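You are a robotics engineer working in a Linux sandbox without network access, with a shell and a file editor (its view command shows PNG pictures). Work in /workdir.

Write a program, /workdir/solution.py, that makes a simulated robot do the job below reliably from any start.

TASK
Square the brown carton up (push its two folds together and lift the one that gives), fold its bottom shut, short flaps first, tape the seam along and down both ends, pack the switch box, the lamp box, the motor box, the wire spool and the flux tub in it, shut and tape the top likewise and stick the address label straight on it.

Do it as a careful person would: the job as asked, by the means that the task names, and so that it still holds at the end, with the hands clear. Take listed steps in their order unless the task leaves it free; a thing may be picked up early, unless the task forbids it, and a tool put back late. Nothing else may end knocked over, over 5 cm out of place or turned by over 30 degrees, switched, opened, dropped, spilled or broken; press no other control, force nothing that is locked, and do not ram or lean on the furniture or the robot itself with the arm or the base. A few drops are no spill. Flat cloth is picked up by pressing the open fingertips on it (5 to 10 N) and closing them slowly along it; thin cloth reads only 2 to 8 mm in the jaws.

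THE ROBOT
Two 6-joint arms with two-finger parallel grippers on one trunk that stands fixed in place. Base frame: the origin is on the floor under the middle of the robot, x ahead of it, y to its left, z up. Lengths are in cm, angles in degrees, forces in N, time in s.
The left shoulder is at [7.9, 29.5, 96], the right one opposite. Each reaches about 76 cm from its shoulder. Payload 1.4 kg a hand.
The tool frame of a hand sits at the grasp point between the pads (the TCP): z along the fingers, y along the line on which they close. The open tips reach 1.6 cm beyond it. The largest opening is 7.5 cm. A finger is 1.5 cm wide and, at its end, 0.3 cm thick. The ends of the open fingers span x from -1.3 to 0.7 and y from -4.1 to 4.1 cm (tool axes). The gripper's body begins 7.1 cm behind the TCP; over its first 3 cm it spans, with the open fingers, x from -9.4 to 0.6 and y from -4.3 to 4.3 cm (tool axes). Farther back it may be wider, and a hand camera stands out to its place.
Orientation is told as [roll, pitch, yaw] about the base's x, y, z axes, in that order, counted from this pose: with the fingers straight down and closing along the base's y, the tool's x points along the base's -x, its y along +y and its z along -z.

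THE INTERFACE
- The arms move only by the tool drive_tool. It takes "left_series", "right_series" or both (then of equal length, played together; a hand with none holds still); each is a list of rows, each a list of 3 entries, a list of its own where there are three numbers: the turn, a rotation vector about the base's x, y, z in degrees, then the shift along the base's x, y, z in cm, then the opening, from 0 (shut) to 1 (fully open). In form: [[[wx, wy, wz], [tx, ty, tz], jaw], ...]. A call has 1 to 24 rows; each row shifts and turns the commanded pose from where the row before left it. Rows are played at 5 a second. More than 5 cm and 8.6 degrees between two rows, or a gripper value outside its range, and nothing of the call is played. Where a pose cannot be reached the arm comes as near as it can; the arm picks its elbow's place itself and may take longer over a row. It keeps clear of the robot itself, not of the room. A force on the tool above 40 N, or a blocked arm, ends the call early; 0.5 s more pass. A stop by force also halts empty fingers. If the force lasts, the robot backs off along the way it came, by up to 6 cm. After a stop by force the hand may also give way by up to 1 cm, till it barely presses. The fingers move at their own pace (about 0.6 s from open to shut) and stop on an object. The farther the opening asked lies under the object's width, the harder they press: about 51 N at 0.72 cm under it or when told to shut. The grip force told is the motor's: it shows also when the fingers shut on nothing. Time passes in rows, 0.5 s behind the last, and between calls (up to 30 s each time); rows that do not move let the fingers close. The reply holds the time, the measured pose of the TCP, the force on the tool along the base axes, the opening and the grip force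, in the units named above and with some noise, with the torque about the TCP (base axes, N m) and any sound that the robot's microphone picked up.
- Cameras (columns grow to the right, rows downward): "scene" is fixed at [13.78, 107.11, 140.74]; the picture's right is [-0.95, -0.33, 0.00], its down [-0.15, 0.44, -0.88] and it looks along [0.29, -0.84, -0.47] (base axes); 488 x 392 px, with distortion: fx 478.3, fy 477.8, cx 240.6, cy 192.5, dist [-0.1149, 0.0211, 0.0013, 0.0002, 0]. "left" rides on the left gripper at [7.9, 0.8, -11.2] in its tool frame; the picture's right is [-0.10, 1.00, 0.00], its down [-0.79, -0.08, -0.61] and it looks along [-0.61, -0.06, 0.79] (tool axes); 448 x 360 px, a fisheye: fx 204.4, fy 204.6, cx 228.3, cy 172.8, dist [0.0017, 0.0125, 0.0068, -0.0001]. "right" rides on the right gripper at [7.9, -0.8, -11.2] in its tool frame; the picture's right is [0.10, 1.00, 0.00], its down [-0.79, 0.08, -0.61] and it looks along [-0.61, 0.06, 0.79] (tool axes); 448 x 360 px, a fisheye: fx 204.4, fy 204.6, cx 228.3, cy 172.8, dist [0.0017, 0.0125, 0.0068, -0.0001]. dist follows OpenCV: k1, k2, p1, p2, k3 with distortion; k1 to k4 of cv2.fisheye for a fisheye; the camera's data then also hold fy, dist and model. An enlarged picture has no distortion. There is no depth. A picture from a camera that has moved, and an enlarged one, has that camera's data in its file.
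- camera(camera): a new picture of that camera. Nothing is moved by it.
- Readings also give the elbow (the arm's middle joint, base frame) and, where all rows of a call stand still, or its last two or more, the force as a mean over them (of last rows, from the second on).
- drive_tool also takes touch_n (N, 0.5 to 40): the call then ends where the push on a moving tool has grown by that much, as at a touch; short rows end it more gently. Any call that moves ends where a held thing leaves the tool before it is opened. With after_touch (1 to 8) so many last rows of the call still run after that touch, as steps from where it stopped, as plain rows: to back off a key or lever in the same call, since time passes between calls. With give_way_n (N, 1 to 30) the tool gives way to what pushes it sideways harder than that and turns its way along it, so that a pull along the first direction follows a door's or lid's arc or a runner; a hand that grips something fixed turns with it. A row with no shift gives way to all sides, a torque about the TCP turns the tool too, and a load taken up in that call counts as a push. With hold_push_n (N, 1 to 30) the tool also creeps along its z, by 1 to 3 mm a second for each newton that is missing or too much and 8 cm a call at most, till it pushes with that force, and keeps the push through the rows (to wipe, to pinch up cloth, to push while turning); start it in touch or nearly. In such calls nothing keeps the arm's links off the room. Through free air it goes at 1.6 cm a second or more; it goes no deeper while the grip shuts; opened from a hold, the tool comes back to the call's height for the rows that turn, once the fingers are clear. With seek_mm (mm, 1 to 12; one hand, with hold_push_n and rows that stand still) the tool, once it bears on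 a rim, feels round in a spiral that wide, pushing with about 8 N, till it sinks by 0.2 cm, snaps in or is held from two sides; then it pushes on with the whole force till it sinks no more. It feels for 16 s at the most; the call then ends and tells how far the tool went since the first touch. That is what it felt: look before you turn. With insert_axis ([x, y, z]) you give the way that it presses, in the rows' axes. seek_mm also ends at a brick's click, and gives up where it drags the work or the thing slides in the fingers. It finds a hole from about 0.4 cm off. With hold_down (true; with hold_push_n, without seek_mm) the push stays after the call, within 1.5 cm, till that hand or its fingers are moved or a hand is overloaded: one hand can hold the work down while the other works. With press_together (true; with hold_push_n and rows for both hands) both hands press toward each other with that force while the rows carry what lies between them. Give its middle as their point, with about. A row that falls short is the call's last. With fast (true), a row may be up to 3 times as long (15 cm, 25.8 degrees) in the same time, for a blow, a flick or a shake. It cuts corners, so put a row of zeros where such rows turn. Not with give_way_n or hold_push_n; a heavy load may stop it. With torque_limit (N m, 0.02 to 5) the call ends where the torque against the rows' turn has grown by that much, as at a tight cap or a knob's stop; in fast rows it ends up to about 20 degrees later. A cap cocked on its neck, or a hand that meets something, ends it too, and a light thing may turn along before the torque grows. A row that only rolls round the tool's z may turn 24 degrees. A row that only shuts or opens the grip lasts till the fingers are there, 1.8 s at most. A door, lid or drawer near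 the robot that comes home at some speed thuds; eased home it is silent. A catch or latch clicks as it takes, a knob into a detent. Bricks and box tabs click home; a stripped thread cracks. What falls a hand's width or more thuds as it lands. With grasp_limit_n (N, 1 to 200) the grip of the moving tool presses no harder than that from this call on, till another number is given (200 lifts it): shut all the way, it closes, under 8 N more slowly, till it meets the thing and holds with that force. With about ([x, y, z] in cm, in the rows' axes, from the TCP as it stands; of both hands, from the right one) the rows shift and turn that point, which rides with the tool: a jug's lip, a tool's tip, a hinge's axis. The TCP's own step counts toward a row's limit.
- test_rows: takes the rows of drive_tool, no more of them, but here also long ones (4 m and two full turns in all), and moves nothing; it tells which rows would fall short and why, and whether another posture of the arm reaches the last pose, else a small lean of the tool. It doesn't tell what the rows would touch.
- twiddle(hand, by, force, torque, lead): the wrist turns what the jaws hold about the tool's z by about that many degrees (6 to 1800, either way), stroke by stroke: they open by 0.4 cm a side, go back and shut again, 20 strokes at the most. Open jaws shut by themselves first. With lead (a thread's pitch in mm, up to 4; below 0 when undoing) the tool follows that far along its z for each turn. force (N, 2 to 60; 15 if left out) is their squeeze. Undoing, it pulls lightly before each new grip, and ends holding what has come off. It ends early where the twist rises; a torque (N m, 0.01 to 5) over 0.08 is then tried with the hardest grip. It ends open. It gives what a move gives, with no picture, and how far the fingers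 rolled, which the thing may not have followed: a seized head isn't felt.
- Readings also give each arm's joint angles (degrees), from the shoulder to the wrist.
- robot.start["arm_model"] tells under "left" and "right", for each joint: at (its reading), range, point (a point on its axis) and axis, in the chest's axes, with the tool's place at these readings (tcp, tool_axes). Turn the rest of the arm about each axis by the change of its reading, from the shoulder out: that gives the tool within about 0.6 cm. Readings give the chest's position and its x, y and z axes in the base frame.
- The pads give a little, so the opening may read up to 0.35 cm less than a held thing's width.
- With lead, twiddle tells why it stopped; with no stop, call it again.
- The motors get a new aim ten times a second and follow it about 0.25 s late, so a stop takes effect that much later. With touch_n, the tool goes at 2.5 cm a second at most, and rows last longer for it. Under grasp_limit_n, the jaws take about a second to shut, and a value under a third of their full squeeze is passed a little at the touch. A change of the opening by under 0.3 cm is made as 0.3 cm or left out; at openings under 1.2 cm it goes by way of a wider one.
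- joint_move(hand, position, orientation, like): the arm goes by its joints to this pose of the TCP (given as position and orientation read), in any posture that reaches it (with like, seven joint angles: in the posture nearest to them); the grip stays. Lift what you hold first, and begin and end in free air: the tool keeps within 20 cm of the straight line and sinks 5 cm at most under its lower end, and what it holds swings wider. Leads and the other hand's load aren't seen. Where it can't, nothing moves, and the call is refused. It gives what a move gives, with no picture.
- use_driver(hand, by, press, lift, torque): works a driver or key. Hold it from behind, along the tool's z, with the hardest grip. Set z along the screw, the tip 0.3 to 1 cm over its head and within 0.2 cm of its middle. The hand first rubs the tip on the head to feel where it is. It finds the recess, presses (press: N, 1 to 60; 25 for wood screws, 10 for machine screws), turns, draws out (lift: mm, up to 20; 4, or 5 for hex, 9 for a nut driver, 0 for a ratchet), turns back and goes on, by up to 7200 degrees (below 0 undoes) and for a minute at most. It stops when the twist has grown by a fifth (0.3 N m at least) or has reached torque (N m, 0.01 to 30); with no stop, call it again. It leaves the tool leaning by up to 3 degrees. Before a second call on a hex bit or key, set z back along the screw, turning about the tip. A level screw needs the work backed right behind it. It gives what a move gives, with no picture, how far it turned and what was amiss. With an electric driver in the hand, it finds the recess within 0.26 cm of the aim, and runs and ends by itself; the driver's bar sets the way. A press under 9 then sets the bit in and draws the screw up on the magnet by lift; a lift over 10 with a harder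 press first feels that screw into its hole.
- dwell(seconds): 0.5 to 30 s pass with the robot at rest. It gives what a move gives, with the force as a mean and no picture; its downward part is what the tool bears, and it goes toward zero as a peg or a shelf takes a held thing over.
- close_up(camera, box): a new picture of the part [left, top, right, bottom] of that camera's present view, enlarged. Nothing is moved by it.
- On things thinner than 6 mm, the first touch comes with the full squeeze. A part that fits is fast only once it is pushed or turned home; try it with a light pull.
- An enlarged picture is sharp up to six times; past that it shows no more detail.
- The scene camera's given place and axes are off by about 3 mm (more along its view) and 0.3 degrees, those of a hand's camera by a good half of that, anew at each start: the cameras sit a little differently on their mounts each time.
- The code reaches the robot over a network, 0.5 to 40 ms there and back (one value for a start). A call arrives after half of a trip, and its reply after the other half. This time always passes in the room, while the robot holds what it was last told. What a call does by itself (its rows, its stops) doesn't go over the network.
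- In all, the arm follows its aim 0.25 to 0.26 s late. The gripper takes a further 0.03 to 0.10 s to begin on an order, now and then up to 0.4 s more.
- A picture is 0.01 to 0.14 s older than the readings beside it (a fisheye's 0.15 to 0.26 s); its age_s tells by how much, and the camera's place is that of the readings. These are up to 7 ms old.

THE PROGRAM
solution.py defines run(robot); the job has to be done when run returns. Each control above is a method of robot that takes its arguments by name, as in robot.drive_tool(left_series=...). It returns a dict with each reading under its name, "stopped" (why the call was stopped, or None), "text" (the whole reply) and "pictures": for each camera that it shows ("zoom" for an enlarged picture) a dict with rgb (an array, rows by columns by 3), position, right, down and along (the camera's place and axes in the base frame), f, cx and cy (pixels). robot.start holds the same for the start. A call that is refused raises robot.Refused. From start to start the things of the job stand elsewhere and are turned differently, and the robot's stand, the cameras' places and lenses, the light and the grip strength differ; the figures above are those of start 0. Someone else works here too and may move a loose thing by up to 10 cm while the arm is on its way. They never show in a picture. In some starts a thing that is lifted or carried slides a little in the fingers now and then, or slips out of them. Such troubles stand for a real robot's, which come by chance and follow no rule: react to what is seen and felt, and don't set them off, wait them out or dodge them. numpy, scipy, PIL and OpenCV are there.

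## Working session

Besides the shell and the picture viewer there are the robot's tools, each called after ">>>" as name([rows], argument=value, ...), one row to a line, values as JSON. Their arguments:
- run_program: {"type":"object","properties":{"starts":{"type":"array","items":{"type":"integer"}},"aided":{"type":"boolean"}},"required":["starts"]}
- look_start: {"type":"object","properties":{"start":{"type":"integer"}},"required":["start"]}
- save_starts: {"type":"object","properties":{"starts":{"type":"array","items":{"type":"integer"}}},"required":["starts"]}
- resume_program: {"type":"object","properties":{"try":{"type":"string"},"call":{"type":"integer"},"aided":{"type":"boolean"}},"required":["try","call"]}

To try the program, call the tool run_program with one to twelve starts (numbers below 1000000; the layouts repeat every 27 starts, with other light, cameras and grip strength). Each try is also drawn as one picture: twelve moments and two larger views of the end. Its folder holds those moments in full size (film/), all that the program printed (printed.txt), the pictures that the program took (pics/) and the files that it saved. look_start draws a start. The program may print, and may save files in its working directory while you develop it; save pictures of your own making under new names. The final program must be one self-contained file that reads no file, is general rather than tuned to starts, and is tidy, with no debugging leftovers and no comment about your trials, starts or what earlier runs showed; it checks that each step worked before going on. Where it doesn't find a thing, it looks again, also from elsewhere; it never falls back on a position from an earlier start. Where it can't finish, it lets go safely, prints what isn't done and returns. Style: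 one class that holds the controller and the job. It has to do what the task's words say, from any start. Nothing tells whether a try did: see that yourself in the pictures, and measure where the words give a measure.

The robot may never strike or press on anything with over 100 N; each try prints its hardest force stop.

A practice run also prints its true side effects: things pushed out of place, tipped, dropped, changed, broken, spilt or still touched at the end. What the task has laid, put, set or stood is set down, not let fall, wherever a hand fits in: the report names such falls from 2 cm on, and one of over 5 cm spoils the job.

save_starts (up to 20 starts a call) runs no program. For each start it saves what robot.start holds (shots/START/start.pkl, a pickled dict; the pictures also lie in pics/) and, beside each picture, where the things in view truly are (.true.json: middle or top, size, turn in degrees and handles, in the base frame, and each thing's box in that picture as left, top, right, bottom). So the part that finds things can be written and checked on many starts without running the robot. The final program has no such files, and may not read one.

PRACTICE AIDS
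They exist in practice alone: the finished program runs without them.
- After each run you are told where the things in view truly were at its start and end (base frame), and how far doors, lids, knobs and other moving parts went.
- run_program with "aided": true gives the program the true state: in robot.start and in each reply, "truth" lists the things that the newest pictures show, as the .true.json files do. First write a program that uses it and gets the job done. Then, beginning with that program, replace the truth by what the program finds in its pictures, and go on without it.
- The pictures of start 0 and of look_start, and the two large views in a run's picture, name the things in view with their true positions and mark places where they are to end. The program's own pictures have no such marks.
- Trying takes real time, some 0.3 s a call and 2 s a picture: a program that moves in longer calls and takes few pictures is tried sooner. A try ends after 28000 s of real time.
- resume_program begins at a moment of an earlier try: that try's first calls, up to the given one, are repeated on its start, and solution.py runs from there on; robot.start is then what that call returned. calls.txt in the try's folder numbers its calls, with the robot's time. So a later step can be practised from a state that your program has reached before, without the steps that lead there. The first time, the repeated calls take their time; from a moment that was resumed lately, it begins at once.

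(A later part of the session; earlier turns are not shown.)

```bash
cd /workdir; sed -n 1,620p src/g_job.py
```

```text
# ---------------------------------------------------------------- the job's measures

REST = np.array([-25, -5, 105, 66, 88, -15.])
SURVEY = np.array([[-47, 0, 102, 69, 87, -17], [2, 15, 112, 61, 135, 74], [44, 29, 94, 17, 131, 68], [43, -1, 133, 4, 99, 54], [34, 48, 55, 53, 84, 22],
                   [28, 21, 70, 64, 81, 2], [59, 38, 74, 52, 122, -19], [-11, 26, 79, 75, 90, -101], [24, 35, 81, 69, 34, -73], [-21, 24, 91, 69, 53, -77],
                   [-34, -11, 139, 24, 47, -52], [-29, -51, 151, 25, 83, -35], [17, 28, 88, 64, 115, 13], [20, 39, 65, 78, 83, 25], [-16, 18, 74, 77, 87, -16]], float)
NO_LOAD = np.zeros((0, 4))
WORK_YAW = -35

# The tape gun's frame lies in its middle plane, x along the handle to the head.
GUN_MIDDLE = pose([0, 0, 2.9])
GUN_WEIGHT = 4.5
ROLLER = np.array([14.1, -5, 0])
GUN_BALLS = np.array([(x, -1.7, 0, 1.8) for x in range(-14, 0, 3)] + [(*p[:3], 3.3) for p in circle(3.6, 1, 0, 2.4, 6)]
                     + [(x, y, z, 1.4) for x, y in ((14.1, -5), (12.5, -3.3), (10, -3.5)) for z in (-1.6, 1.4)])
GUN_LINES = np.vstack([circle(3.6, 1, 5.45, r, n) for r, n in ((5.4, 50), (3.8, 50), (3.6, 50))] + [oblong(-15.35, -2.35, -2.8, -.6, 4.3, .3)])
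CARRYING_GRASP = pose([-7.2, -1.72, -.5], zy(spin(1, 80) @ X, Y))
TAPING_GRASP = pose([-4.6, -1.72, -.5], zy(spin(1, 85) @ X, -Y))

# The roller's way in the rim's frame: x, z, the handle's lean, the push along x and along z.
TAPE_START = [(12.6, -5.3, -20, 0, 0), (12.05, -5.3, -20, -6, 0), (12.05, -3, -20, -6, 0), (12.05, -.5, -20, -3, 0), (12.05, 2, -20, -2, 0), (9.2, 2, -20, 0, 0)]
TAPE_FIRST_HALF = [(9.2, 1.3, -20, 0, -3), (9.2, 1.3, -20, 0, -7), (6.5, 1.3, -20, 0, -7), (4, 1.3, -20, 0, -7), (.5, 1.3, -20, 0, -7)]
TAPE_SECOND_HALF = [(-2, 1.3, -5, 0, -7), (-5, 1.3, 15, 0, -7), (-8, 1.3, 30, 0, -7), (-10.2, 1.3, 45, 0, -6), (-11.2, 1.3, 48, 0, -2), (-13, 1, 50, 0, 0),
                    (-13, -1, 52, 0, 0), (-12.1, -1, 52, 5, 0), (-12.1, -3, 52, 5, 0), (-12.1, -5.6, 52, 5, 0)]

# How the hands stand, in the rim's frame, while the short flaps are at these angles, and for other work on the flaps.
SHORT_ANGLES = [20, 115, 160]
SHORT_STANCES = {'left': [zy([.73, 0, -.67], Y), zy([.63, 0, -.77], Y), zx([.12, -.18, -.98], [-.99, .1, -.14])],
                 'right': [zx([-.17, .62, -.77], [.08, -.8, -.6]), zx([-.45, .45, -.77], [.1, -.86, -.5]), zx([-.05, .28, -.95], [.83, -.5, -.2])]}
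LONG_STANCES = {'left': zx([.6, -.45, -.62], [-.7, -.1, -.6]), 'right': zx([.2, .7, -.7], [-.3, -.6, -.7])}
SPREAD_STANCES = {'left': zx([.02, .24, -.97], [.17, -.96, -.24]), 'right': zx([.17, .56, -.81], [-.29, -.76, -.59])}
TIP_STANCES = {'left': zy(spin(2, -60) @ spin(1, 26) @ X, -Z), 'right': zy(spin(2, 70) @ spin(1, 42) @ X, Z) @ spin(2, -30)}
END_HOLD = spin(1, -35) @ DOWN
SIDE_HOLD = zx([.22, -.6, -.77], [.26, -.72, .64])

# For each thing in the order of packing: its place on the carton's floor, and how the hand should lean to put it there.
SLOTS = {'flux tub': (.6, 2.7, 8), 'wire spool': (-4.2, -2.8, 0), 'switch box': (-5.6, 2.9, -3), 'motor box': (2.8, -2.8, 20), 'lamp box': (6.4, 2.8, 33)}
PINCH_DEPTH = 1.6

# The label's frame lies at its free end, x along it. It goes on the near flap, beside the seam.
LABEL_LINES = oblong(0, 9, -2.8, 2.8, 0, .4)
LABEL_Y = -4.3


def gun_on_carton(S, x, z, lean):
    """The gun's pose with its roller at x, z over the seam."""
    axes = spin(1, -lean) @ np.column_stack([-Z, X, -Y])
    return S @ pose([x, 0, z] - axes @ ROLLER, axes)


def fit_grasp(view, T, grasp):
    """The tool's pose on the gun as the camera of the hand at T shows it, and how well that fits."""
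    def seat(g):
        return pose(g[..., :3], spin(1, g[..., 3])) @ inv(grasp)

    def model(g):
        return carried(T @ seat(g) @ inv(GUN_MIDDLE), GUN_LINES)

    best, score = fit([view], model, np.zeros(4), [.4, .08, .3, 6], blurs=(.4, .3, .2, .1, .05, 0, 0), tries=500)
    return inv(seat(best)), score


def label_grasp(slant, pitch, twist, back=0):
    """The tool's pose on the label's free end, in the frame of the label's feeder."""
    axes = spin(1, pitch) @ spin(0, twist) @ zy(spin(2, slant) @ X, -Z)
    return tip_pose([-4.5, 0, 7.5] + 1.5 * spin(1, pitch)[:, 0], axes, TIP + Z * back)


def fit_label(views, T, doubt):
    """The shift and the turns (yaw, droop, roll) from T with which the label lies in the views, and how well it fits."""
    def model(g):
        return carried(T @ pose(g[..., :3], spin(2, g[..., 3]) @ spin(1, g[..., 4]) @ spin(0, g[..., 5])), LABEL_LINES)

    best, score = fit(views, model, np.zeros(6), doubt, blurs=(.5, .35, .2, .1, .05, 0, 0), tries=800)
    shown = [likeness(sample(view.rgb, project(view, model(best)[:, :3] * .85 + .15 * model(best)[:, :3].mean(0))), 'white').mean() for view in views]
    if DEBUG: DEBUG.append(('held label', best.round(1), score, shown))
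    return best, score * (max(shown) > .15)


def load_balls(T, balls):
    return np.c_[app(T, balls[:, :3]), balls[:, 3]]


def area_round(T, reach):
    return T[0, 3] - reach, T[0, 3] + reach, T[1, 3] - reach, T[1, 3] + reach


class Packer:
    """Drives the two arms and does the job."""

    def __init__(self, robot):
        self.robot, self.now = robot, dict(robot.start)
        self.aim = {hand: self.read(hand) for hand in HANDS}
        self.jaw = dict.fromkeys(HANDS, 0.0)
        self.load = dict.fromkeys(HANDS, NO_LOAD)
        self.error = dict.fromkeys(HANDS, 0 * ERROR_SIZES)
        self.gain = dict.fromkeys(HANDS, 1.0)
        self.mount, self.places, self.fixed = {}, {}, []
        self.held = self.lost_at = self.label_grasp = None
        self.box = self.grasp = self.spot = self.flat_spot = self.gun_home = self.gun_spot = self.edge = None

    # ------------------------------------------------------------ readings

    def call(self, control, **arguments):
        reply = getattr(self.robot, control)(**arguments)
        self.now.update(reply)
        return reply

    def read(self, hand):
        return pose(self.now[hand + '_position'], rpy(*self.now[hand + '_orientation']))

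    def tool(self, hand):
        return true_tool(hand, joints(hand, self.read(hand))[0], self.error[hand])

    def tip(self, hand, tip=TIP):
        return app(self.tool(hand), tip)

    def width(self, hand):
        return self.now[hand + '_width']

    def posture(self, hand):
        return joints(hand, self.tool(hand))[0]

    def reach(self, hand, T):
        """Joint angles for true poses, and how far the motors then are from their limits."""
        Q, margin = joints(hand, T)
        motors = Q - joint_error(hand, Q, self.error[hand])
        return Q, np.minimum(margin + 2, np.minimum(motors - LIMITS[:, 0], LIMITS[:, 1] - motors).min(-1))

    def balls(self, hand, width=None):
        return np.vstack([hand_balls(hand, self.width(hand) if width is None else width), self.load[hand]])

    def arm(self, hand):
        return arm_balls(hand, self.posture(hand), self.balls(hand))

    def things(self, *but):
        return [box for name, T in self.places.items() if name not in but for box in placed_blocks(T, THINGS[name].blocks)]

    def room(self, *but):
        return BODY + [BENCH] + self.fixed + self.things(*but) + (plates(self.box) if self.box and 'carton' not in but else [])

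    # ------------------------------------------------------------ moving

    def play(self, goals, step, rest=0, shortfalls=4, **options):
        """Moves the hands in step through these poses, given as the arms read them."""
        track, owner = {hand: [self.aim[hand]] for hand in goals}, []
        for k in range(max(map(len, goals.values()))):
            legs = {hand: (track[hand][-1], way[min(k, len(way) - 1)]) for hand, way in goals.items()}
            size = max(max(norm(B[:3, 3] - A[:3, 3]) / step, norm(rvec(B @ inv(A))) / min(8, 3 + 1.5 * step)) for A, B in legs.values())
            n = int(size) + 1
            owner += [k] * n
            for hand, (A, B) in legs.items():
                track[hand] += [blend(A, B, (i + 1) / n) for i in range(n)]
        owner += owner[-1:] * rest
        for first in range(0, len(owner), 24):
            part = {hand: (way + way[-1:] * rest)[first:first + 25] for hand, way in track.items()}
            rows = {hand + '_series': [[rvec(B @ inv(A)).tolist(), (B - A)[:3, 3].tolist(), float(self.jaw[hand])] for A, B in zip(way, way[1:])]
                    for hand, way in part.items()}
            reply = self.call('drive_tool', **rows, **options)
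            short = {hand: int(row) for hand, row in re.findall(r'(left|right) hand out of reach.*?row (\d+)', reply['text'])}
            row = min(short.values(), default=24)
            for hand, way in part.items():
                self.aim[hand] = self.read(hand) if hand in short or reply['stopped'] and not short else way[min(row, len(way) - 1)]
            if short and shortfalls and all(norm((self.read(hand) - part[hand][min(row, len(part[hand]) - 1)])[:3, 3]) < 4 for hand in short):
                done = owner[first + row - 1] + 1
                if done <= owner[-1]:
                    self.play({hand: way[min(done, len(way) - 1):] for hand, way in goals.items()}, step, rest, shortfalls - 1, **options)
                return
            if short or reply['stopped']:
                raise RuntimeError('an arm was stopped: %s' % (reply['stopped'] or 'out of reach'))

    def drive(self, ways, step=3.0, rest=0):
        """Moves the hands in step through these true poses."""
        self.play({hand: [reading_for(hand, T, self.error[hand]) for T in np.reshape(way, (-1, 4, 4))] for hand, way in ways.items()}, step, rest)

    def nudge(self, hand, shift, step=2.0):
        self.drive({hand: shifted(self.tool(hand), shift)}, step)

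    def grip(self, hand, jaw, **options):
        self.jaw[hand] = jaw
        self.play({hand: [self.aim[hand]]}, 1, 3, **options)

    def arrive(self, hand, T, step=1.5):
        """Moves straight to T and takes up what the soft joints lack."""
        self.drive({hand: T}, step)
        for _ in range(2):
            off, twist = (T - self.tool(hand))[:3, 3], rvec(T @ inv(self.tool(hand)))
            if norm(off) < .2 and norm(twist) < 1:
                break
            A = self.aim[hand]
            self.play({hand: [pose(A[:3, 3] + np.clip(off, -1, 1), rmat(np.clip(twist, -4, 4)) @ A[:3, :3])]}, step)

    def swing(self, hand, way, aim=lambda T: T, step=4.5):
        """Moves through these joint angles."""
        poses = [tool_at(hand, q) for a, b in zip(way, way[1:]) for q in between(a, b, 1)]
        kept = poses[:1]
        for T, after in zip(poses[1:], poses[2:]):
            if norm((after - kept[-1])[:3, 3]) > .95 * step or norm(rvec(after @ inv(kept[-1]))) > 7.5:
                kept.append(T)
        self.play({hand: [aim(T) for T in kept + poses[-1:]]}, step, 1)

    def travel(self, hand, T, jaw=None):
        """Moves to T round whatever is in the way."""
        if jaw is not None:
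            self.jaw[hand] = jaw
        balls, boxes, other = self.balls(hand, max(self.width(hand), 7.5 * self.jaw[hand])), self.room(), self.arm(OTHER[hand])
        goal, margin = self.reach(hand, T)
        for room in (2.5, 1.2):
            way = margin > -3 and route(self.posture(hand), goal, lambda Q: clearance(hand, Q, balls, boxes, other), room)
            if way:
                return self.swing(hand, way, lambda T: reading_for(hand, self.bearing(hand, T), self.error[hand]), 3 if len(self.load[hand]) else 4.5)
        raise RuntimeError('no way is free for the %s hand' % hand)

    def retire(self, *hands):
        for hand in hands or HANDS:
            self.travel(hand, tool_at(hand, REST))

    def bearing(self, hand, T, push=0 * Z):
        """The aim for T that makes up for the weight of a held gun and for its roller's push."""
        if hand == 'left' or self.grasp is None:
            return T
        G = T @ inv(self.grasp)
        return loaded(hand, T, (Z * GUN_WEIGHT, G[:3, 3]), (push, app(G, ROLLER)))

    def lead(self, contact, stages, push, low, high):
        """Leads both fingertips through contact(hand, stage), a tool pose and axes; where one trails, its push grows within bounds."""
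        push, stages = dict.fromkeys(HANDS, np.array(push, float)), [np.broadcast_to(s, 2) for s in stages]
        for start, end in zip(stages, stages[1:]):
            ways = {hand: [contact(hand, s) for s in np.linspace(a, b, 4)[1:]] for hand, a, b in zip(HANDS, start, end)}
            self.drive({hand: [loaded(hand, T, (axes @ push[hand], app(T, TIP))) for T, axes in way] for hand, way in ways.items()}, 1)
            for hand, way in ways.items():
                T, axes = way[-1]
                push[hand] = np.clip(push[hand] + 1.6 * (app(T, TIP) - self.tip(hand)) @ axes, low, high)

    def upright_fingers(self, hand, points, width=0):
        """The steepest orientation in which the fingertips get to all these points with ease."""
        angles, axes = orientations(np.arange(-90, 91, 15), np.arange(-10, 46, 5), [-10, 0, 10])
        Q, margin = self.reach(hand, tip_pose(np.asarray(points)[:, None], axes))
        ease = np.minimum(margin.min(0), 14) / 3 - np.abs(angles) @ [.005, .05, .08]
        best = np.argsort(-ease)[:60]
        gap = clearance(hand, Q[:, best], self.balls(hand, width), BODY + self.fixed + self.things('flat carton')).min(0)
        return axes[best[np.argmax(ease[best] + 2 * np.minimum(gap, 2))]]

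    # ------------------------------------------------------------ seeing

    def see(self, hand):
        picture = self.call('camera', camera=hand)['pictures'][hand]
        view = make_view(picture, hand, self.read(hand), joints(hand, self.read(hand))[0])
        place_views([view], self.error)
        (own, radii), (other, others) = (arm_balls(h, self.posture(h), hand_balls(h, self.width(h))) for h in (hand, OTHER[hand]))
        view.free = free_pixels(view, np.vstack([own, other]), np.r_[radii, others + .7])
        view.rgb = (view.rgb * self.gain[hand]).astype(np.float32)
        self.mount[hand] = view.mount
        return view

    def look(self, hand, target, far, azimuth=0, elevation=90, leeway=25):
        """A picture of the target from about this direction and distance, as far as the arm gets there with ease."""
        G = grid(np.arange(-180, 180, 15), np.arange(35, 86, 10), np.arange(-180, 180, 20), [.85, 1, 1.15])
        back = spin(2, G[:, 0]) @ spin(1, -G[:, 1])
        T = pose(target + far * G[:, 3:] * back[..., 0], back @ spin(1, -90) @ spin(2, G[:, 2]) @ spin(0, -22)) @ inv(self.mount[hand])
        Q, margin = self.reach(hand, T)
        aside = np.degrees(norm(back[..., 0] - spin(2, azimuth) @ spin(1, -elevation) @ X))
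        ease = np.minimum(margin, 15) / 4 - 9 * (margin < 3) - norm((Q - self.posture(hand)) * JOINT_LEVERS) / 25 - (aside / leeway) ** 2 - 6 * np.abs(G[:, 3] - 1)
        best = np.argsort(-ease)[:250]
        gap = clearance(hand, Q[best], self.balls(hand), self.room(), self.arm(OTHER[hand]))
< truncated lines 268-353 >
...([shifted(T @ GUN_MIDDLE @ grasp, Z * up) for up in (0, 7) for grasp in (CARRYING_GRASP, TAPING_GRASP)]))
        footing = app(T, [[-3, -3, 0], [-3, 3, 0], [11, -5, 0], [8, 4, 0]])[..., 0].min(-1) - self.edge
        fit_for = np.flatnonzero((margin.min(0) > 3) & (footing > 1))
        score = np.minimum(margin.min(0)[fit_for], 12) / 4 + np.minimum(footing[fit_for], 3) / 2
        score -= cramping(T[fit_for], THINGS['tape gun'].blocks, boxes + taken, 3)
        best = np.argsort(-score)[:200]
        gap = clearance('right', Q[:2, fit_for[best]], hand_balls('right', 6), BODY + boxes).min(0)
        self.gun_spot = T[fit_for[best[np.argmax(score[best] + np.minimum(gap, 3))]]]

    # ------------------------------------------------------------ the tape gun

    def take_gun(self, grasp):
        for _ in range(4):
            G = flat(*place_of(self.find('tape gun', 'right'))) @ GUN_MIDDLE
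            self.travel('right', shifted(G @ grasp, 7 * Z), .8)
            if not self.still_there('tape gun', 'right'):
                continue
            self.arrive('right', G @ grasp)
            self.grip('right', 0, grasp_limit_n=200)
            if 1.8 < self.width('right') < 3.6:
                self.grasp = inv(G) @ self.tool('right')
                self.load['right'] = load_balls(inv(self.grasp), GUN_BALLS)
                del self.places['tape gun']
                self.drive({'right': self.bearing('right', shifted(G @ self.grasp, 5 * Z))}, 1.5)
                return self.check_gun()
            self.grip('right', .8)
            self.nudge('right', 7 * Z)
        raise RuntimeError('the tape gun cannot be grasped')

    def check_gun(self):
        """Sees how the gun sits in the fingers, since it may turn in them."""
        if self.width('right') < 1.5:
            raise RuntimeError('the tape gun is lost')
        grasp, score = fit_grasp(self.see('right'), self.tool('right'), self.grasp)
        if score > .7:
            self.grasp, self.load['right'] = grasp, load_balls(inv(grasp), GUN_BALLS)

    def put_gun(self, place):
        G = flat(*place_of(place)) @ GUN_MIDDLE
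        self.travel('right', shifted(G @ self.grasp, 5 * Z))
        self.check_gun()
        T = G @ self.grasp
        self.drive({'right': [self.bearing('right', shifted(T, .7 * Z)), T]}, 1)
        self.grip('right', .8)
        self.grasp, self.load['right'], self.places['tape gun'] = None, NO_LOAD, place
        self.nudge('right', 7 * Z)

    def clear_gun_away(self):
        """Lays the gun out of the carton's way, turned so that the hand can take it from the other side for taping."""
        self.take_gun(CARRYING_GRASP)
        self.put_gun(self.gun_spot)

    # ------------------------------------------------------------ opening the carton

    def slide_flat(self):
        """Draws the flat carton with two fingertips to where both folds can be reached."""
        for attempt in range(6):
            self.retire('right')
            start = place_of(self.find('flat carton', 'left'))
            way = slide_way(start, self.flat_spot, THINGS['flat carton'].blocks, self.fixed + self.things('flat carton'))
            if (np.abs(way[0] - way[-1]) < np.array([2, 1.2, 5]) * (1 + attempt / 3)).all():
                return
            way = way[np.abs(way[:, 2] - way[0, 2]) < 55]
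            T = flat(*way.T)
            middle = T[len(T) // 2]
            points = {hand: app(T, app(inv(middle), middle[:3, 3] + [-2, 9 * SIDE[hand], .7])) for hand in HANDS}
            axes = {hand: self.upright_fingers(hand, points[hand][::4]) for hand in HANDS}
            for hand in HANDS:
                self.travel(hand, tip_pose(points[hand][0] + 4 * Z, axes[hand]), 0)

            def contact(hand, s):
                return tip_pose([np.interp(s, range(len(way)), p) for p in points[hand].T], axes[hand]), np.eye(3)

            count = int(max(norm(np.diff(p, axis=0)).sum() for p in points.values()) / 3) + 2
            self.lead(contact, [0, 0, *np.linspace(0, len(way) - 1, count)[1:], len(way) - 1], -7 * Z, [-6, -6, -7], [6, 6, -7])
            self.drive({hand: shifted(self.tool(hand), 5 * Z) for hand in HANDS})
            self.places['flat carton'] = T[-1]
        raise RuntimeError('the flat carton does not slide')

    def push_folds(self):
        """Pushes the two folds together, lifts the one that gives and bends it past square, since it springs back."""
        K = flat(*place_of(self.places['flat carton']))
        yaw, along = yaw_of(K) + 90, K[:3, 0]
        tips = {'left': TIP - .15 * Y, 'right': TIP + .9 * Y}
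        fold_x = {'left': -18, 'right': 18}

        def stance(hand, angle):
            if hand == 'left':
                return rpy(-np.interp(angle, [60, 90, 112], [26, 34, 51]), 0, yaw)
            return rpy(22 + .3 * min(angle, 90) - .3 * max(angle - 118, 0), -.15 * min(angle, 90), yaw)

        def beside(hand, out, z):
            return tip_pose(app(K, [fold_x[hand] - SIDE[hand] * out, 0, z]), stance(hand, 0), tips[hand])

        for hand, jaw in zip(HANDS, (0, .2)):
            self.travel(hand, beside(hand, 1.4, 4), jaw)
        self.drive({hand: beside(hand, 1.4, -.8) for hand in HANDS}, .8, 2)
        clear = {hand: self.tip(hand, tips[hand])[2] - TABLE + .3 for hand in HANDS}
        self.drive({hand: [beside(hand, out, clear[hand]) for out in (1.4, -1)] for hand in HANDS}, .6, 1)
        found = {hand: self.tip(hand, tips[hand]) for hand in HANDS}
        if DEBUG: DEBUG.append(('folds', *[app(inv(K), p) for p in found.values()], *clear.values()))
        if abs(norm(found['left'] - found['right']) - 36.3) > 1.2:
            self.drive({hand: [beside(hand, 1.4, .3), beside(hand, 1.4, 5)] for hand in HANDS})
            return False

        def folds(angle):
            a = np.radians(angle)
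            return {'left': found['left'], 'right': found['right'] + 15 * (Z * np.sin(a) - along * (1 - np.cos(a)))}

        def pressing(hand, angle, force):
            p = folds(angle)[hand]
            return loaded(hand, tip_pose(p, stance(hand, angle), tips[hand]), (force, p))

        for force, angle in ((8, 0), (20, 0), (20, 6), (20, 10), (18, 15), (16, 22), (14, 30), (11, 45), (9, 60), (7, 75), (5, 90), (4, 102), (5, 112)):
            push = force * unit(folds(angle)['left'] + .3 * Z - folds(angle)['right'])
            self.drive({'left': pressing('left', angle, -push * [1, 1, 0] - Z * (3 + .1 * force)), 'right': pressing('right', angle, push - 2 * Z * (angle == 0))}, .8)
            if angle < 70 and norm(self.tip('left') - self.tip('right')) < norm(folds(angle)['left'] - folds(angle)['right']) - 3.5:
                self.drive({hand: shifted(self.tool(hand), 3 * Z - 4 * SIDE[hand] * along) for hand in HANDS})
                return False
        self.drive({'left': [tip_pose(self.tip('left') - out * along + up * Z, stance('left', angle))
                             for out, up, angle in ((4, 3, 108), (9, 8, 90), (12, 15, 65))]})
        self.drive({'right': [pressing('right', angle, -5 * Z) for angle in (118, 128, 136, 142)]}, 1.2)
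        self.call('dwell', seconds=15)
        self.drive({'right': [pressing('right', angle, 0 * Z) for angle in (135, 120, 105, 95)]}, 1.2)
        self.nudge('right', 7 * along + 3 * Z)
        self.box = carton(*app(K, [-7.3, -5.6, 0])[:2], yaw_of(K), -2, lying=True)
        return True

    def square_up(self):
        for _ in range(3):
            self.box = None
            self.slide_flat()
            if self.push_folds():
                self.measure_carton(doubt=2)
                del self.places['flat carton']
                return
        raise RuntimeError('the carton does not open')

    def stand_up(self):
        for _ in range(4):
            if not self.box.lying:
                return
            self.raise_carton()
        raise RuntimeError('the carton does not stand')

    def raise_carton(self):
        """Takes the lying carton by its upper flap and stands it on the working spot."""
        before, start, depth = self.box, rim(self.box), self.box.depth
        middle, yaw = app(start, -5.6 * Z), self.box.numbers[2]
        pinch = app(inv(start) @ hinges(self.box)[1][F], [0, 0, FLAP - 1.6]) + 5.6 * Z

        def hold(s, slant, lift=0, back=0):
            tilt = 90 * (1 - s)
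            z = TABLE + 7.85 * np.sin(np.radians(tilt)) + (depth - 5.6) * np.cos(np.radians(tilt)) + lift
            C = flat(*(middle[:2] + s * (self.spot[:2] - middle[:2])), yaw + s * (self.spot[2] - yaw), z) @ turn(0, tilt)
            axes = spin(0, -22 * (1 - s)) @ zy(spin(1, -slant) @ -Z, Y)
            return C @ pose(pinch - back * axes[:, 2], axes)

        slants = np.arange(15, 61, 5)
        Q, margin = self.reach('left', np.array([[hold(0, a, 0, 5)] + [hold(s, a, 2 * s) for s in (0, .3, .6, 1)] for a in slants]))
        gap = clearance('left', Q, hand_balls('left', 5), BODY + self.fixed + self.things()).min(1)
        slant = slants[np.argmax(np.minimum(margin.min(1), 15) + 3 * np.minimum(gap, 2) - np.abs(slants - 35) / 10)]
        self.retire('right')
        self.travel('left', hold(0, slant, 0, 5), .7)
        self.arrive('left', hold(0, slant))
        self.grip('left', 0, grasp_limit_n=200)
        self.drive({'left': [hold(s, slant, 2.5 * s) for s in np.linspace(0, 1, 13)[1:]]})
        self.drive({'left': hold(1, slant)}, .7, 1)
        self.grip('left', .5)
        self.drive({'left': hold(1, slant, 0, 5)})
        self.box = carton(*self.spot, 4.5 if depth == OPEN_DEPTH else before.numbers[3], depth=depth)
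        self.measure_carton(before=before)

    def true_up(self):
        """Takes both long flaps and shears the carton just past square; if it is askew, it collapses between the hands."""
        skew, axes, flaps = self.box.numbers[3], rim(self.box)[:3, :3], hinges(self.box)[1]
        holds = {hand: pose(app(flaps[k], [along, 0, FLAP - 1.6]), axes @ zy(X - Z, Y)) for hand, k, along in (('left', F, 0), ('right', N, -4.5))}
        for hand in HANDS:
            self.travel(hand, holds[hand] @ pose(-5 * Z), .4)
        for hand in HANDS:
            self.arrive(hand, holds[hand])
            self.grip(hand, 0, grasp_limit_n=30)
        holds = {hand: shifted(self.tool(hand), -SIDE[hand] * 7.67 * np.radians(skew + 3) * axes[:, 0]) for hand in HANDS}
        for hand in HANDS * 2:
            self.arrive(hand, holds[hand], .5)
        for hand in HANDS:
            self.grip(hand, .4)
        self.draw_back()
        self.box.numbers[3] = -1
        self.measure_carton()

    def slide_carton(self, goal):
        """Takes the standing carton by its long walls between two fingertips and slides it to this place."""
        start, axes = self.box.numbers[:3].copy(), {}

        def contact(hand, s, gap=0, R=None):
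            wall = rim(self.box, start + s * (goal - start)) @ turn(2, 90 + 90 * SIDE[hand])
            return wall @ tip_pose([0, -8.15 - gap, -.45 * self.box.depth], axes[hand] if R is None else R), wall[:3, :3]

        G = grid(np.arange(-45, 46, 15), np.arange(15, 46, 10), np.arange(-180, 180, 30))
        stances = spin(2, 90 + G[:, 0]) @ spin(1, G[:, 1]) @ zy(X, Y) @ spin(2, G[:, 2])
        for hand in HANDS:
            Q, margin = self.reach(hand, np.array([contact(hand, s, gap, stances)[0] for s, gap in ((0, 0), (0, 2.5), (.5, 0), (1, 0), (1, 2.5))]))
            balls = hand_balls(hand, 0)
            gap = np.minimum(clearance(hand, Q[0], balls[balls[:, 2] < -1], plates(self.box)), clearance(hand, Q, balls, self.room('carton')).min(0))
            axes[hand] = stances[np.argmax(np.minimum(margin.min(0), 12) / 3 + 3 * np.minimum(gap, 1.5) - np.abs(G[:, :2]) @ [.02, .02])]
            self.travel(hand, contact(hand, 0, 2.5)[0], 0)
        self.drive({hand: contact(hand, 0)[0] for hand in HANDS}, 1)
        self.lead(contact, [0, *np.linspace(0, 1, int(norm((goal - start) / [2.5, 2.5, 8])) + 2), 1], 4 * Y, [-3, 4, -1], [3, 4, 1])
        self.drive({hand: contact(hand, 1, 2.5)[0] for hand in HANDS}, 1)
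        self.box.numbers[:3] = goal
        self.measure_carton(doubt=1.5)

    def set_carton_right(self):
        """Keeps the carton square and on the working spot, where the arms reach all of it."""
        for _ in range(4):
            if self.box.depth == OPEN_DEPTH and self.box.numbers[4:].max() < 45 and not -6 < self.box.numbers[3] < 3:
                self.true_up()
            elif (np.abs(self.box.numbers[:3] - self.spot) > [2.8, 3.5, 8]).any():
                self.slide_carton(self.spot)

    # ------------------------------------------------------------ flaps

    def on_flaps(self, flaps, stance, radius, out, along=(0, 0)):
        """The contact for lead(): each hand's fingertip on its flap, this far from the hinge and outside the card."""
        S = rim(self.box)

        def contact(hand, angle, out=out, radius=radius):
            k = HANDS.index(hand)
            axes = flap_axes(self.box, flaps[k], angle)
            return tip_pose(app(axes, [along[k], out, radius]), S[:3, :3] @ stance(hand, angle)), axes[:3, :3]
        return contact

    def draw_back(self, far=5):
        self.drive({hand: self.tool(hand) @ pose(-far * Z) for hand in HANDS})

    def fold_short_flaps(self):
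        """Folds them in and presses one after the other down into the carton, so that they stay shut."""
        def stance(hand, angle):
            s = np.interp(angle, SHORT_ANGLES, range(3))
            A, B = SHORT_STANCES[hand][min(int(s), 1):][:2]
            return blend(pose(R=A), pose(R=B), s - min(int(s), 1))[:3, :3]

        for _ in range(3):
            self.set_carton_right()
            start = self.box.numbers[4:6].copy()
            if start.min() > 80:
                return
            contact = self.on_flaps((L, R), stance, 5.8, .5)
            for hand, angle in zip(HANDS, start):
                self.travel(hand, contact(hand, angle, 3)[0], 0)
            stages = [start] + [np.maximum(start, a) for a in (-30, -15, 0, 8, 18, 30, 45, 60, 78, 96, 115) if a > start.min()]
            stages += [(115, 135), (115, 150), (115, 162), (115, 162), (115, 120), (135, 120), (150, 120), (162, 120), (162, 120), (120, 115)]
            self.lead(contact, stages, -2 * Y, [-3, -7, -3], [3, 0, 3])
            self.lead(contact, [(120, 115), 60], 0 * Y, 0, 0)
            self.draw_back()
            self.box.numbers[3:6] = 2 if self.box.depth == OPEN_DEPTH else self.box.numbers[3], 90, 90
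            self.measure_carton((L, R))
        if self.box.numbers[4:6].min() < 70:
            raise RuntimeError('the short flaps do not stay shut')

    def fold_long_flaps(self):
        for _ in range(3):
            self.set_carton_right()
            start = self.box.numbers[[4 + F, 4 + N]]
            contact = self.on_flaps((F, N), lambda hand, angle: LONG_STANCES[hand], 6, .5, (-1, 1))
            for hand, angle in zip(HANDS, start):
                self.travel(hand, contact(hand, angle, 2.5)[0], 0)
```

```bash
cd /workdir; sed -n 266,356p src/g_job.py
```

```text
        best = np.argsort(-ease)[:250]
        gap = clearance(hand, Q[best], self.balls(hand), self.room(), self.arm(OTHER[hand]))
        self.travel(hand, T[best[np.argmax(ease[best] + 3 * np.minimum(gap, 3.5))]])
        return self.see(hand)

    def find(self, name, hand):
        """Looks for a thing round its last place, from several sides if need be."""
        last, views = self.places[name], []
        size = norm(THINGS[name].lines[:, :2]).max()
        for far, azimuth, elevation in ((22, 0, 90), (26, 120, 60), (30, -120, 60)):
            views.append(self.look(hand, app(last, Z * THINGS[name].level), far + .6 * size, azimuth, elevation))
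            T = locate(views, name, area_round(last, size + 14), last[2, 3])
            if T is not None:
                self.places[name] = T
                return T
        raise RuntimeError('the %s is not to be seen' % name)

    def still_there(self, name, hand):
        """Checks a thing's place from where the hand hovers; if it is gone, finds it anew."""
        last = self.places[name]
        T = locate([self.see(hand)], name, area_round(last, norm(THINGS[name].lines[:, :2]).max() + 3), last[2, 3])
        if T is not None and norm((T - last)[:2, 3]) < .8 and abs(wrap(yaw_of(T) - yaw_of(last), 180)) < 6 + 90 * (len(THINGS[name].yaws) == 1):
            return True
        self.find(name, hand)
        return False

    def measure_carton(self, worked=(), doubt=1.2, before=None):
        """Fits the carton to a picture from each hand and returns these; it may also have moved far, or have stayed as it was before."""
        for elevation in (50, 65, 40, 55):
            middle = app(rim(self.box), -Z * (2 if self.box.lying else 4 if self.box.numbers[4:].min() > 80 else 1))
            views = [self.look(hand, middle, 37, azimuth, elevation, 15) for hand, azimuth in zip(HANDS, (120, -80))]
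            box, score = fit_carton(views, self.box, doubt, worked)
            rival = max((fitted for guess in (self.box, before) if guess for fitted in search_carton(views, guess, worked)), key=lambda b: evidence(views, b))
            if DEBUG: DEBUG.append(('carton', score, evidence(views, box), evidence(views, rival), (rival.numbers - box.numbers).round(1)))
            if evidence(views, rival) > 1.25 * evidence(views, box) + 10:
                self.box, doubt = rival, 1.2
            elif score > .3:
                self.box = box
                return views
        raise RuntimeError('the carton is not to be seen')

    def survey(self):
        """Looks the bench over with both hands, learns the arms' errors from the pictures and finds the things."""
        views = []
        for hand in HANDS:
            self.swing(hand, [self.posture(hand), SURVEY[0]])
        for hand in HANDS:
            for a, b in zip(SURVEY, SURVEY[1:]):
                self.swing(hand, [a, b])
                views.append(self.see(hand))
            self.swing(hand, [SURVEY[-1], SURVEY[0] if hand == 'left' else REST])
        self.error, matched = calibrate(views)
        if matched < 300:
            raise RuntimeError('the pictures of the bench do not agree')
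        for hand in HANDS:
            own = [view for view in views if view.hand == hand]
            plan = plan_view(own, (35, 80, -60, 60), TABLE, 1)
            self.gain[hand] = WOOD / np.median(plan.rgb[plan.free > 0], 0)
            for view in own:
                view.rgb = (view.rgb * self.gain[hand]).astype(np.float32)
        self.edge, end = bench_edges(views)
        self.fixed = [block(-50, 150, end - 20, end, 0, 200)]
        areas = {'board': (50, 95, -45, 55), 'tray': (18, 80, 5, 70), 'flat carton': (15, 80, -35, 50), 'tape gun': (18, 78, -55, 10), 'label': (25, 80, -70, -10)}
        for name in [*areas, *SLOTS]:
            area, floor = (areas[name], TABLE) if name in areas else (area_round(self.places['tray'], 24), TABLE + .4)
            T = locate(views, name, area, floor)
            self.places[name] = flat(np.mean(area[:2]), np.mean(area[2:]), 0, floor) if T is None else T
            if T is None:
                self.find(name, 'left' if self.places[name][1, 3] > 0 else 'right')
        beyond_tray = self.places['tray'][1, 3] + 19
        self.fixed.append(block(self.edge, 120, beyond_tray, 120, TABLE, TABLE + 9))
        self.gun_home = self.places['tape gun']
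        self.share_out_bench()

    def share_out_bench(self):
        """Chooses where the carton is squared, where it then stands and where the gun lies in between."""
        boxes = self.fixed + self.things('flat carton', 'tape gun')
        flat_room, standing_room = [block(-18, 18, -13.1, 13.1, 0, 1), block(-28, 27, -3, 9.5, 0, 1)], [block(-11.5, 11.5, -10, 13, 0, 1), block(0, 20, -3, 3, 0, 1)]
        spots = []
        for blocks, best, yaw in ((flat_room, (45.5, 0), -90), (standing_room, (max(43, self.edge + 11.5), 0), WORK_YAW)):
            G = grid(span(best[0], 2, 1), span(best[1], 16, 1), [yaw])
            spots.append(G[np.argmin(cramping(flat(*G.T), blocks, boxes, 3) + np.abs(G[:, :2] - best) @ [.6, .3])])
        self.flat_spot, self.spot = spots
        way = slide_way(place_of(self.places['flat carton']), self.flat_spot, flat_room[:1], boxes)
        taken = [box for place in way[::4] for box in placed_blocks(flat(*place), flat_room[:1])]
        taken += placed_blocks(flat(*self.flat_spot), flat_room) + placed_blocks(flat(*self.spot), [block(-15, 15, -13, 13, 0, 1)])
        T = flat(*grid(np.arange(self.edge, 60, 1.5), np.arange(-75, -15, 1.5), np.arange(-120, 61, 7.5)).T)
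        Q, margin = self.reach('right', np.array([shifted(T @ GUN_MIDDLE @ grasp, Z * up) for up in (0, 7) for grasp in (CARRYING_GRASP, TAPING_GRASP)]))
        footing = app(T, [[-3, -3, 0], [-3, 3, 0], [11, -5, 0], [8, 4, 0]])[..., 0].min(-1) - self.edge
        fit_for = np.flatnonzero((margin.min(0) > 3) & (footing > 1))
        score = np.minimum(margin.min(0)[fit_for], 12) / 4 + np.minimum(footing[fit_for], 3) / 2
```

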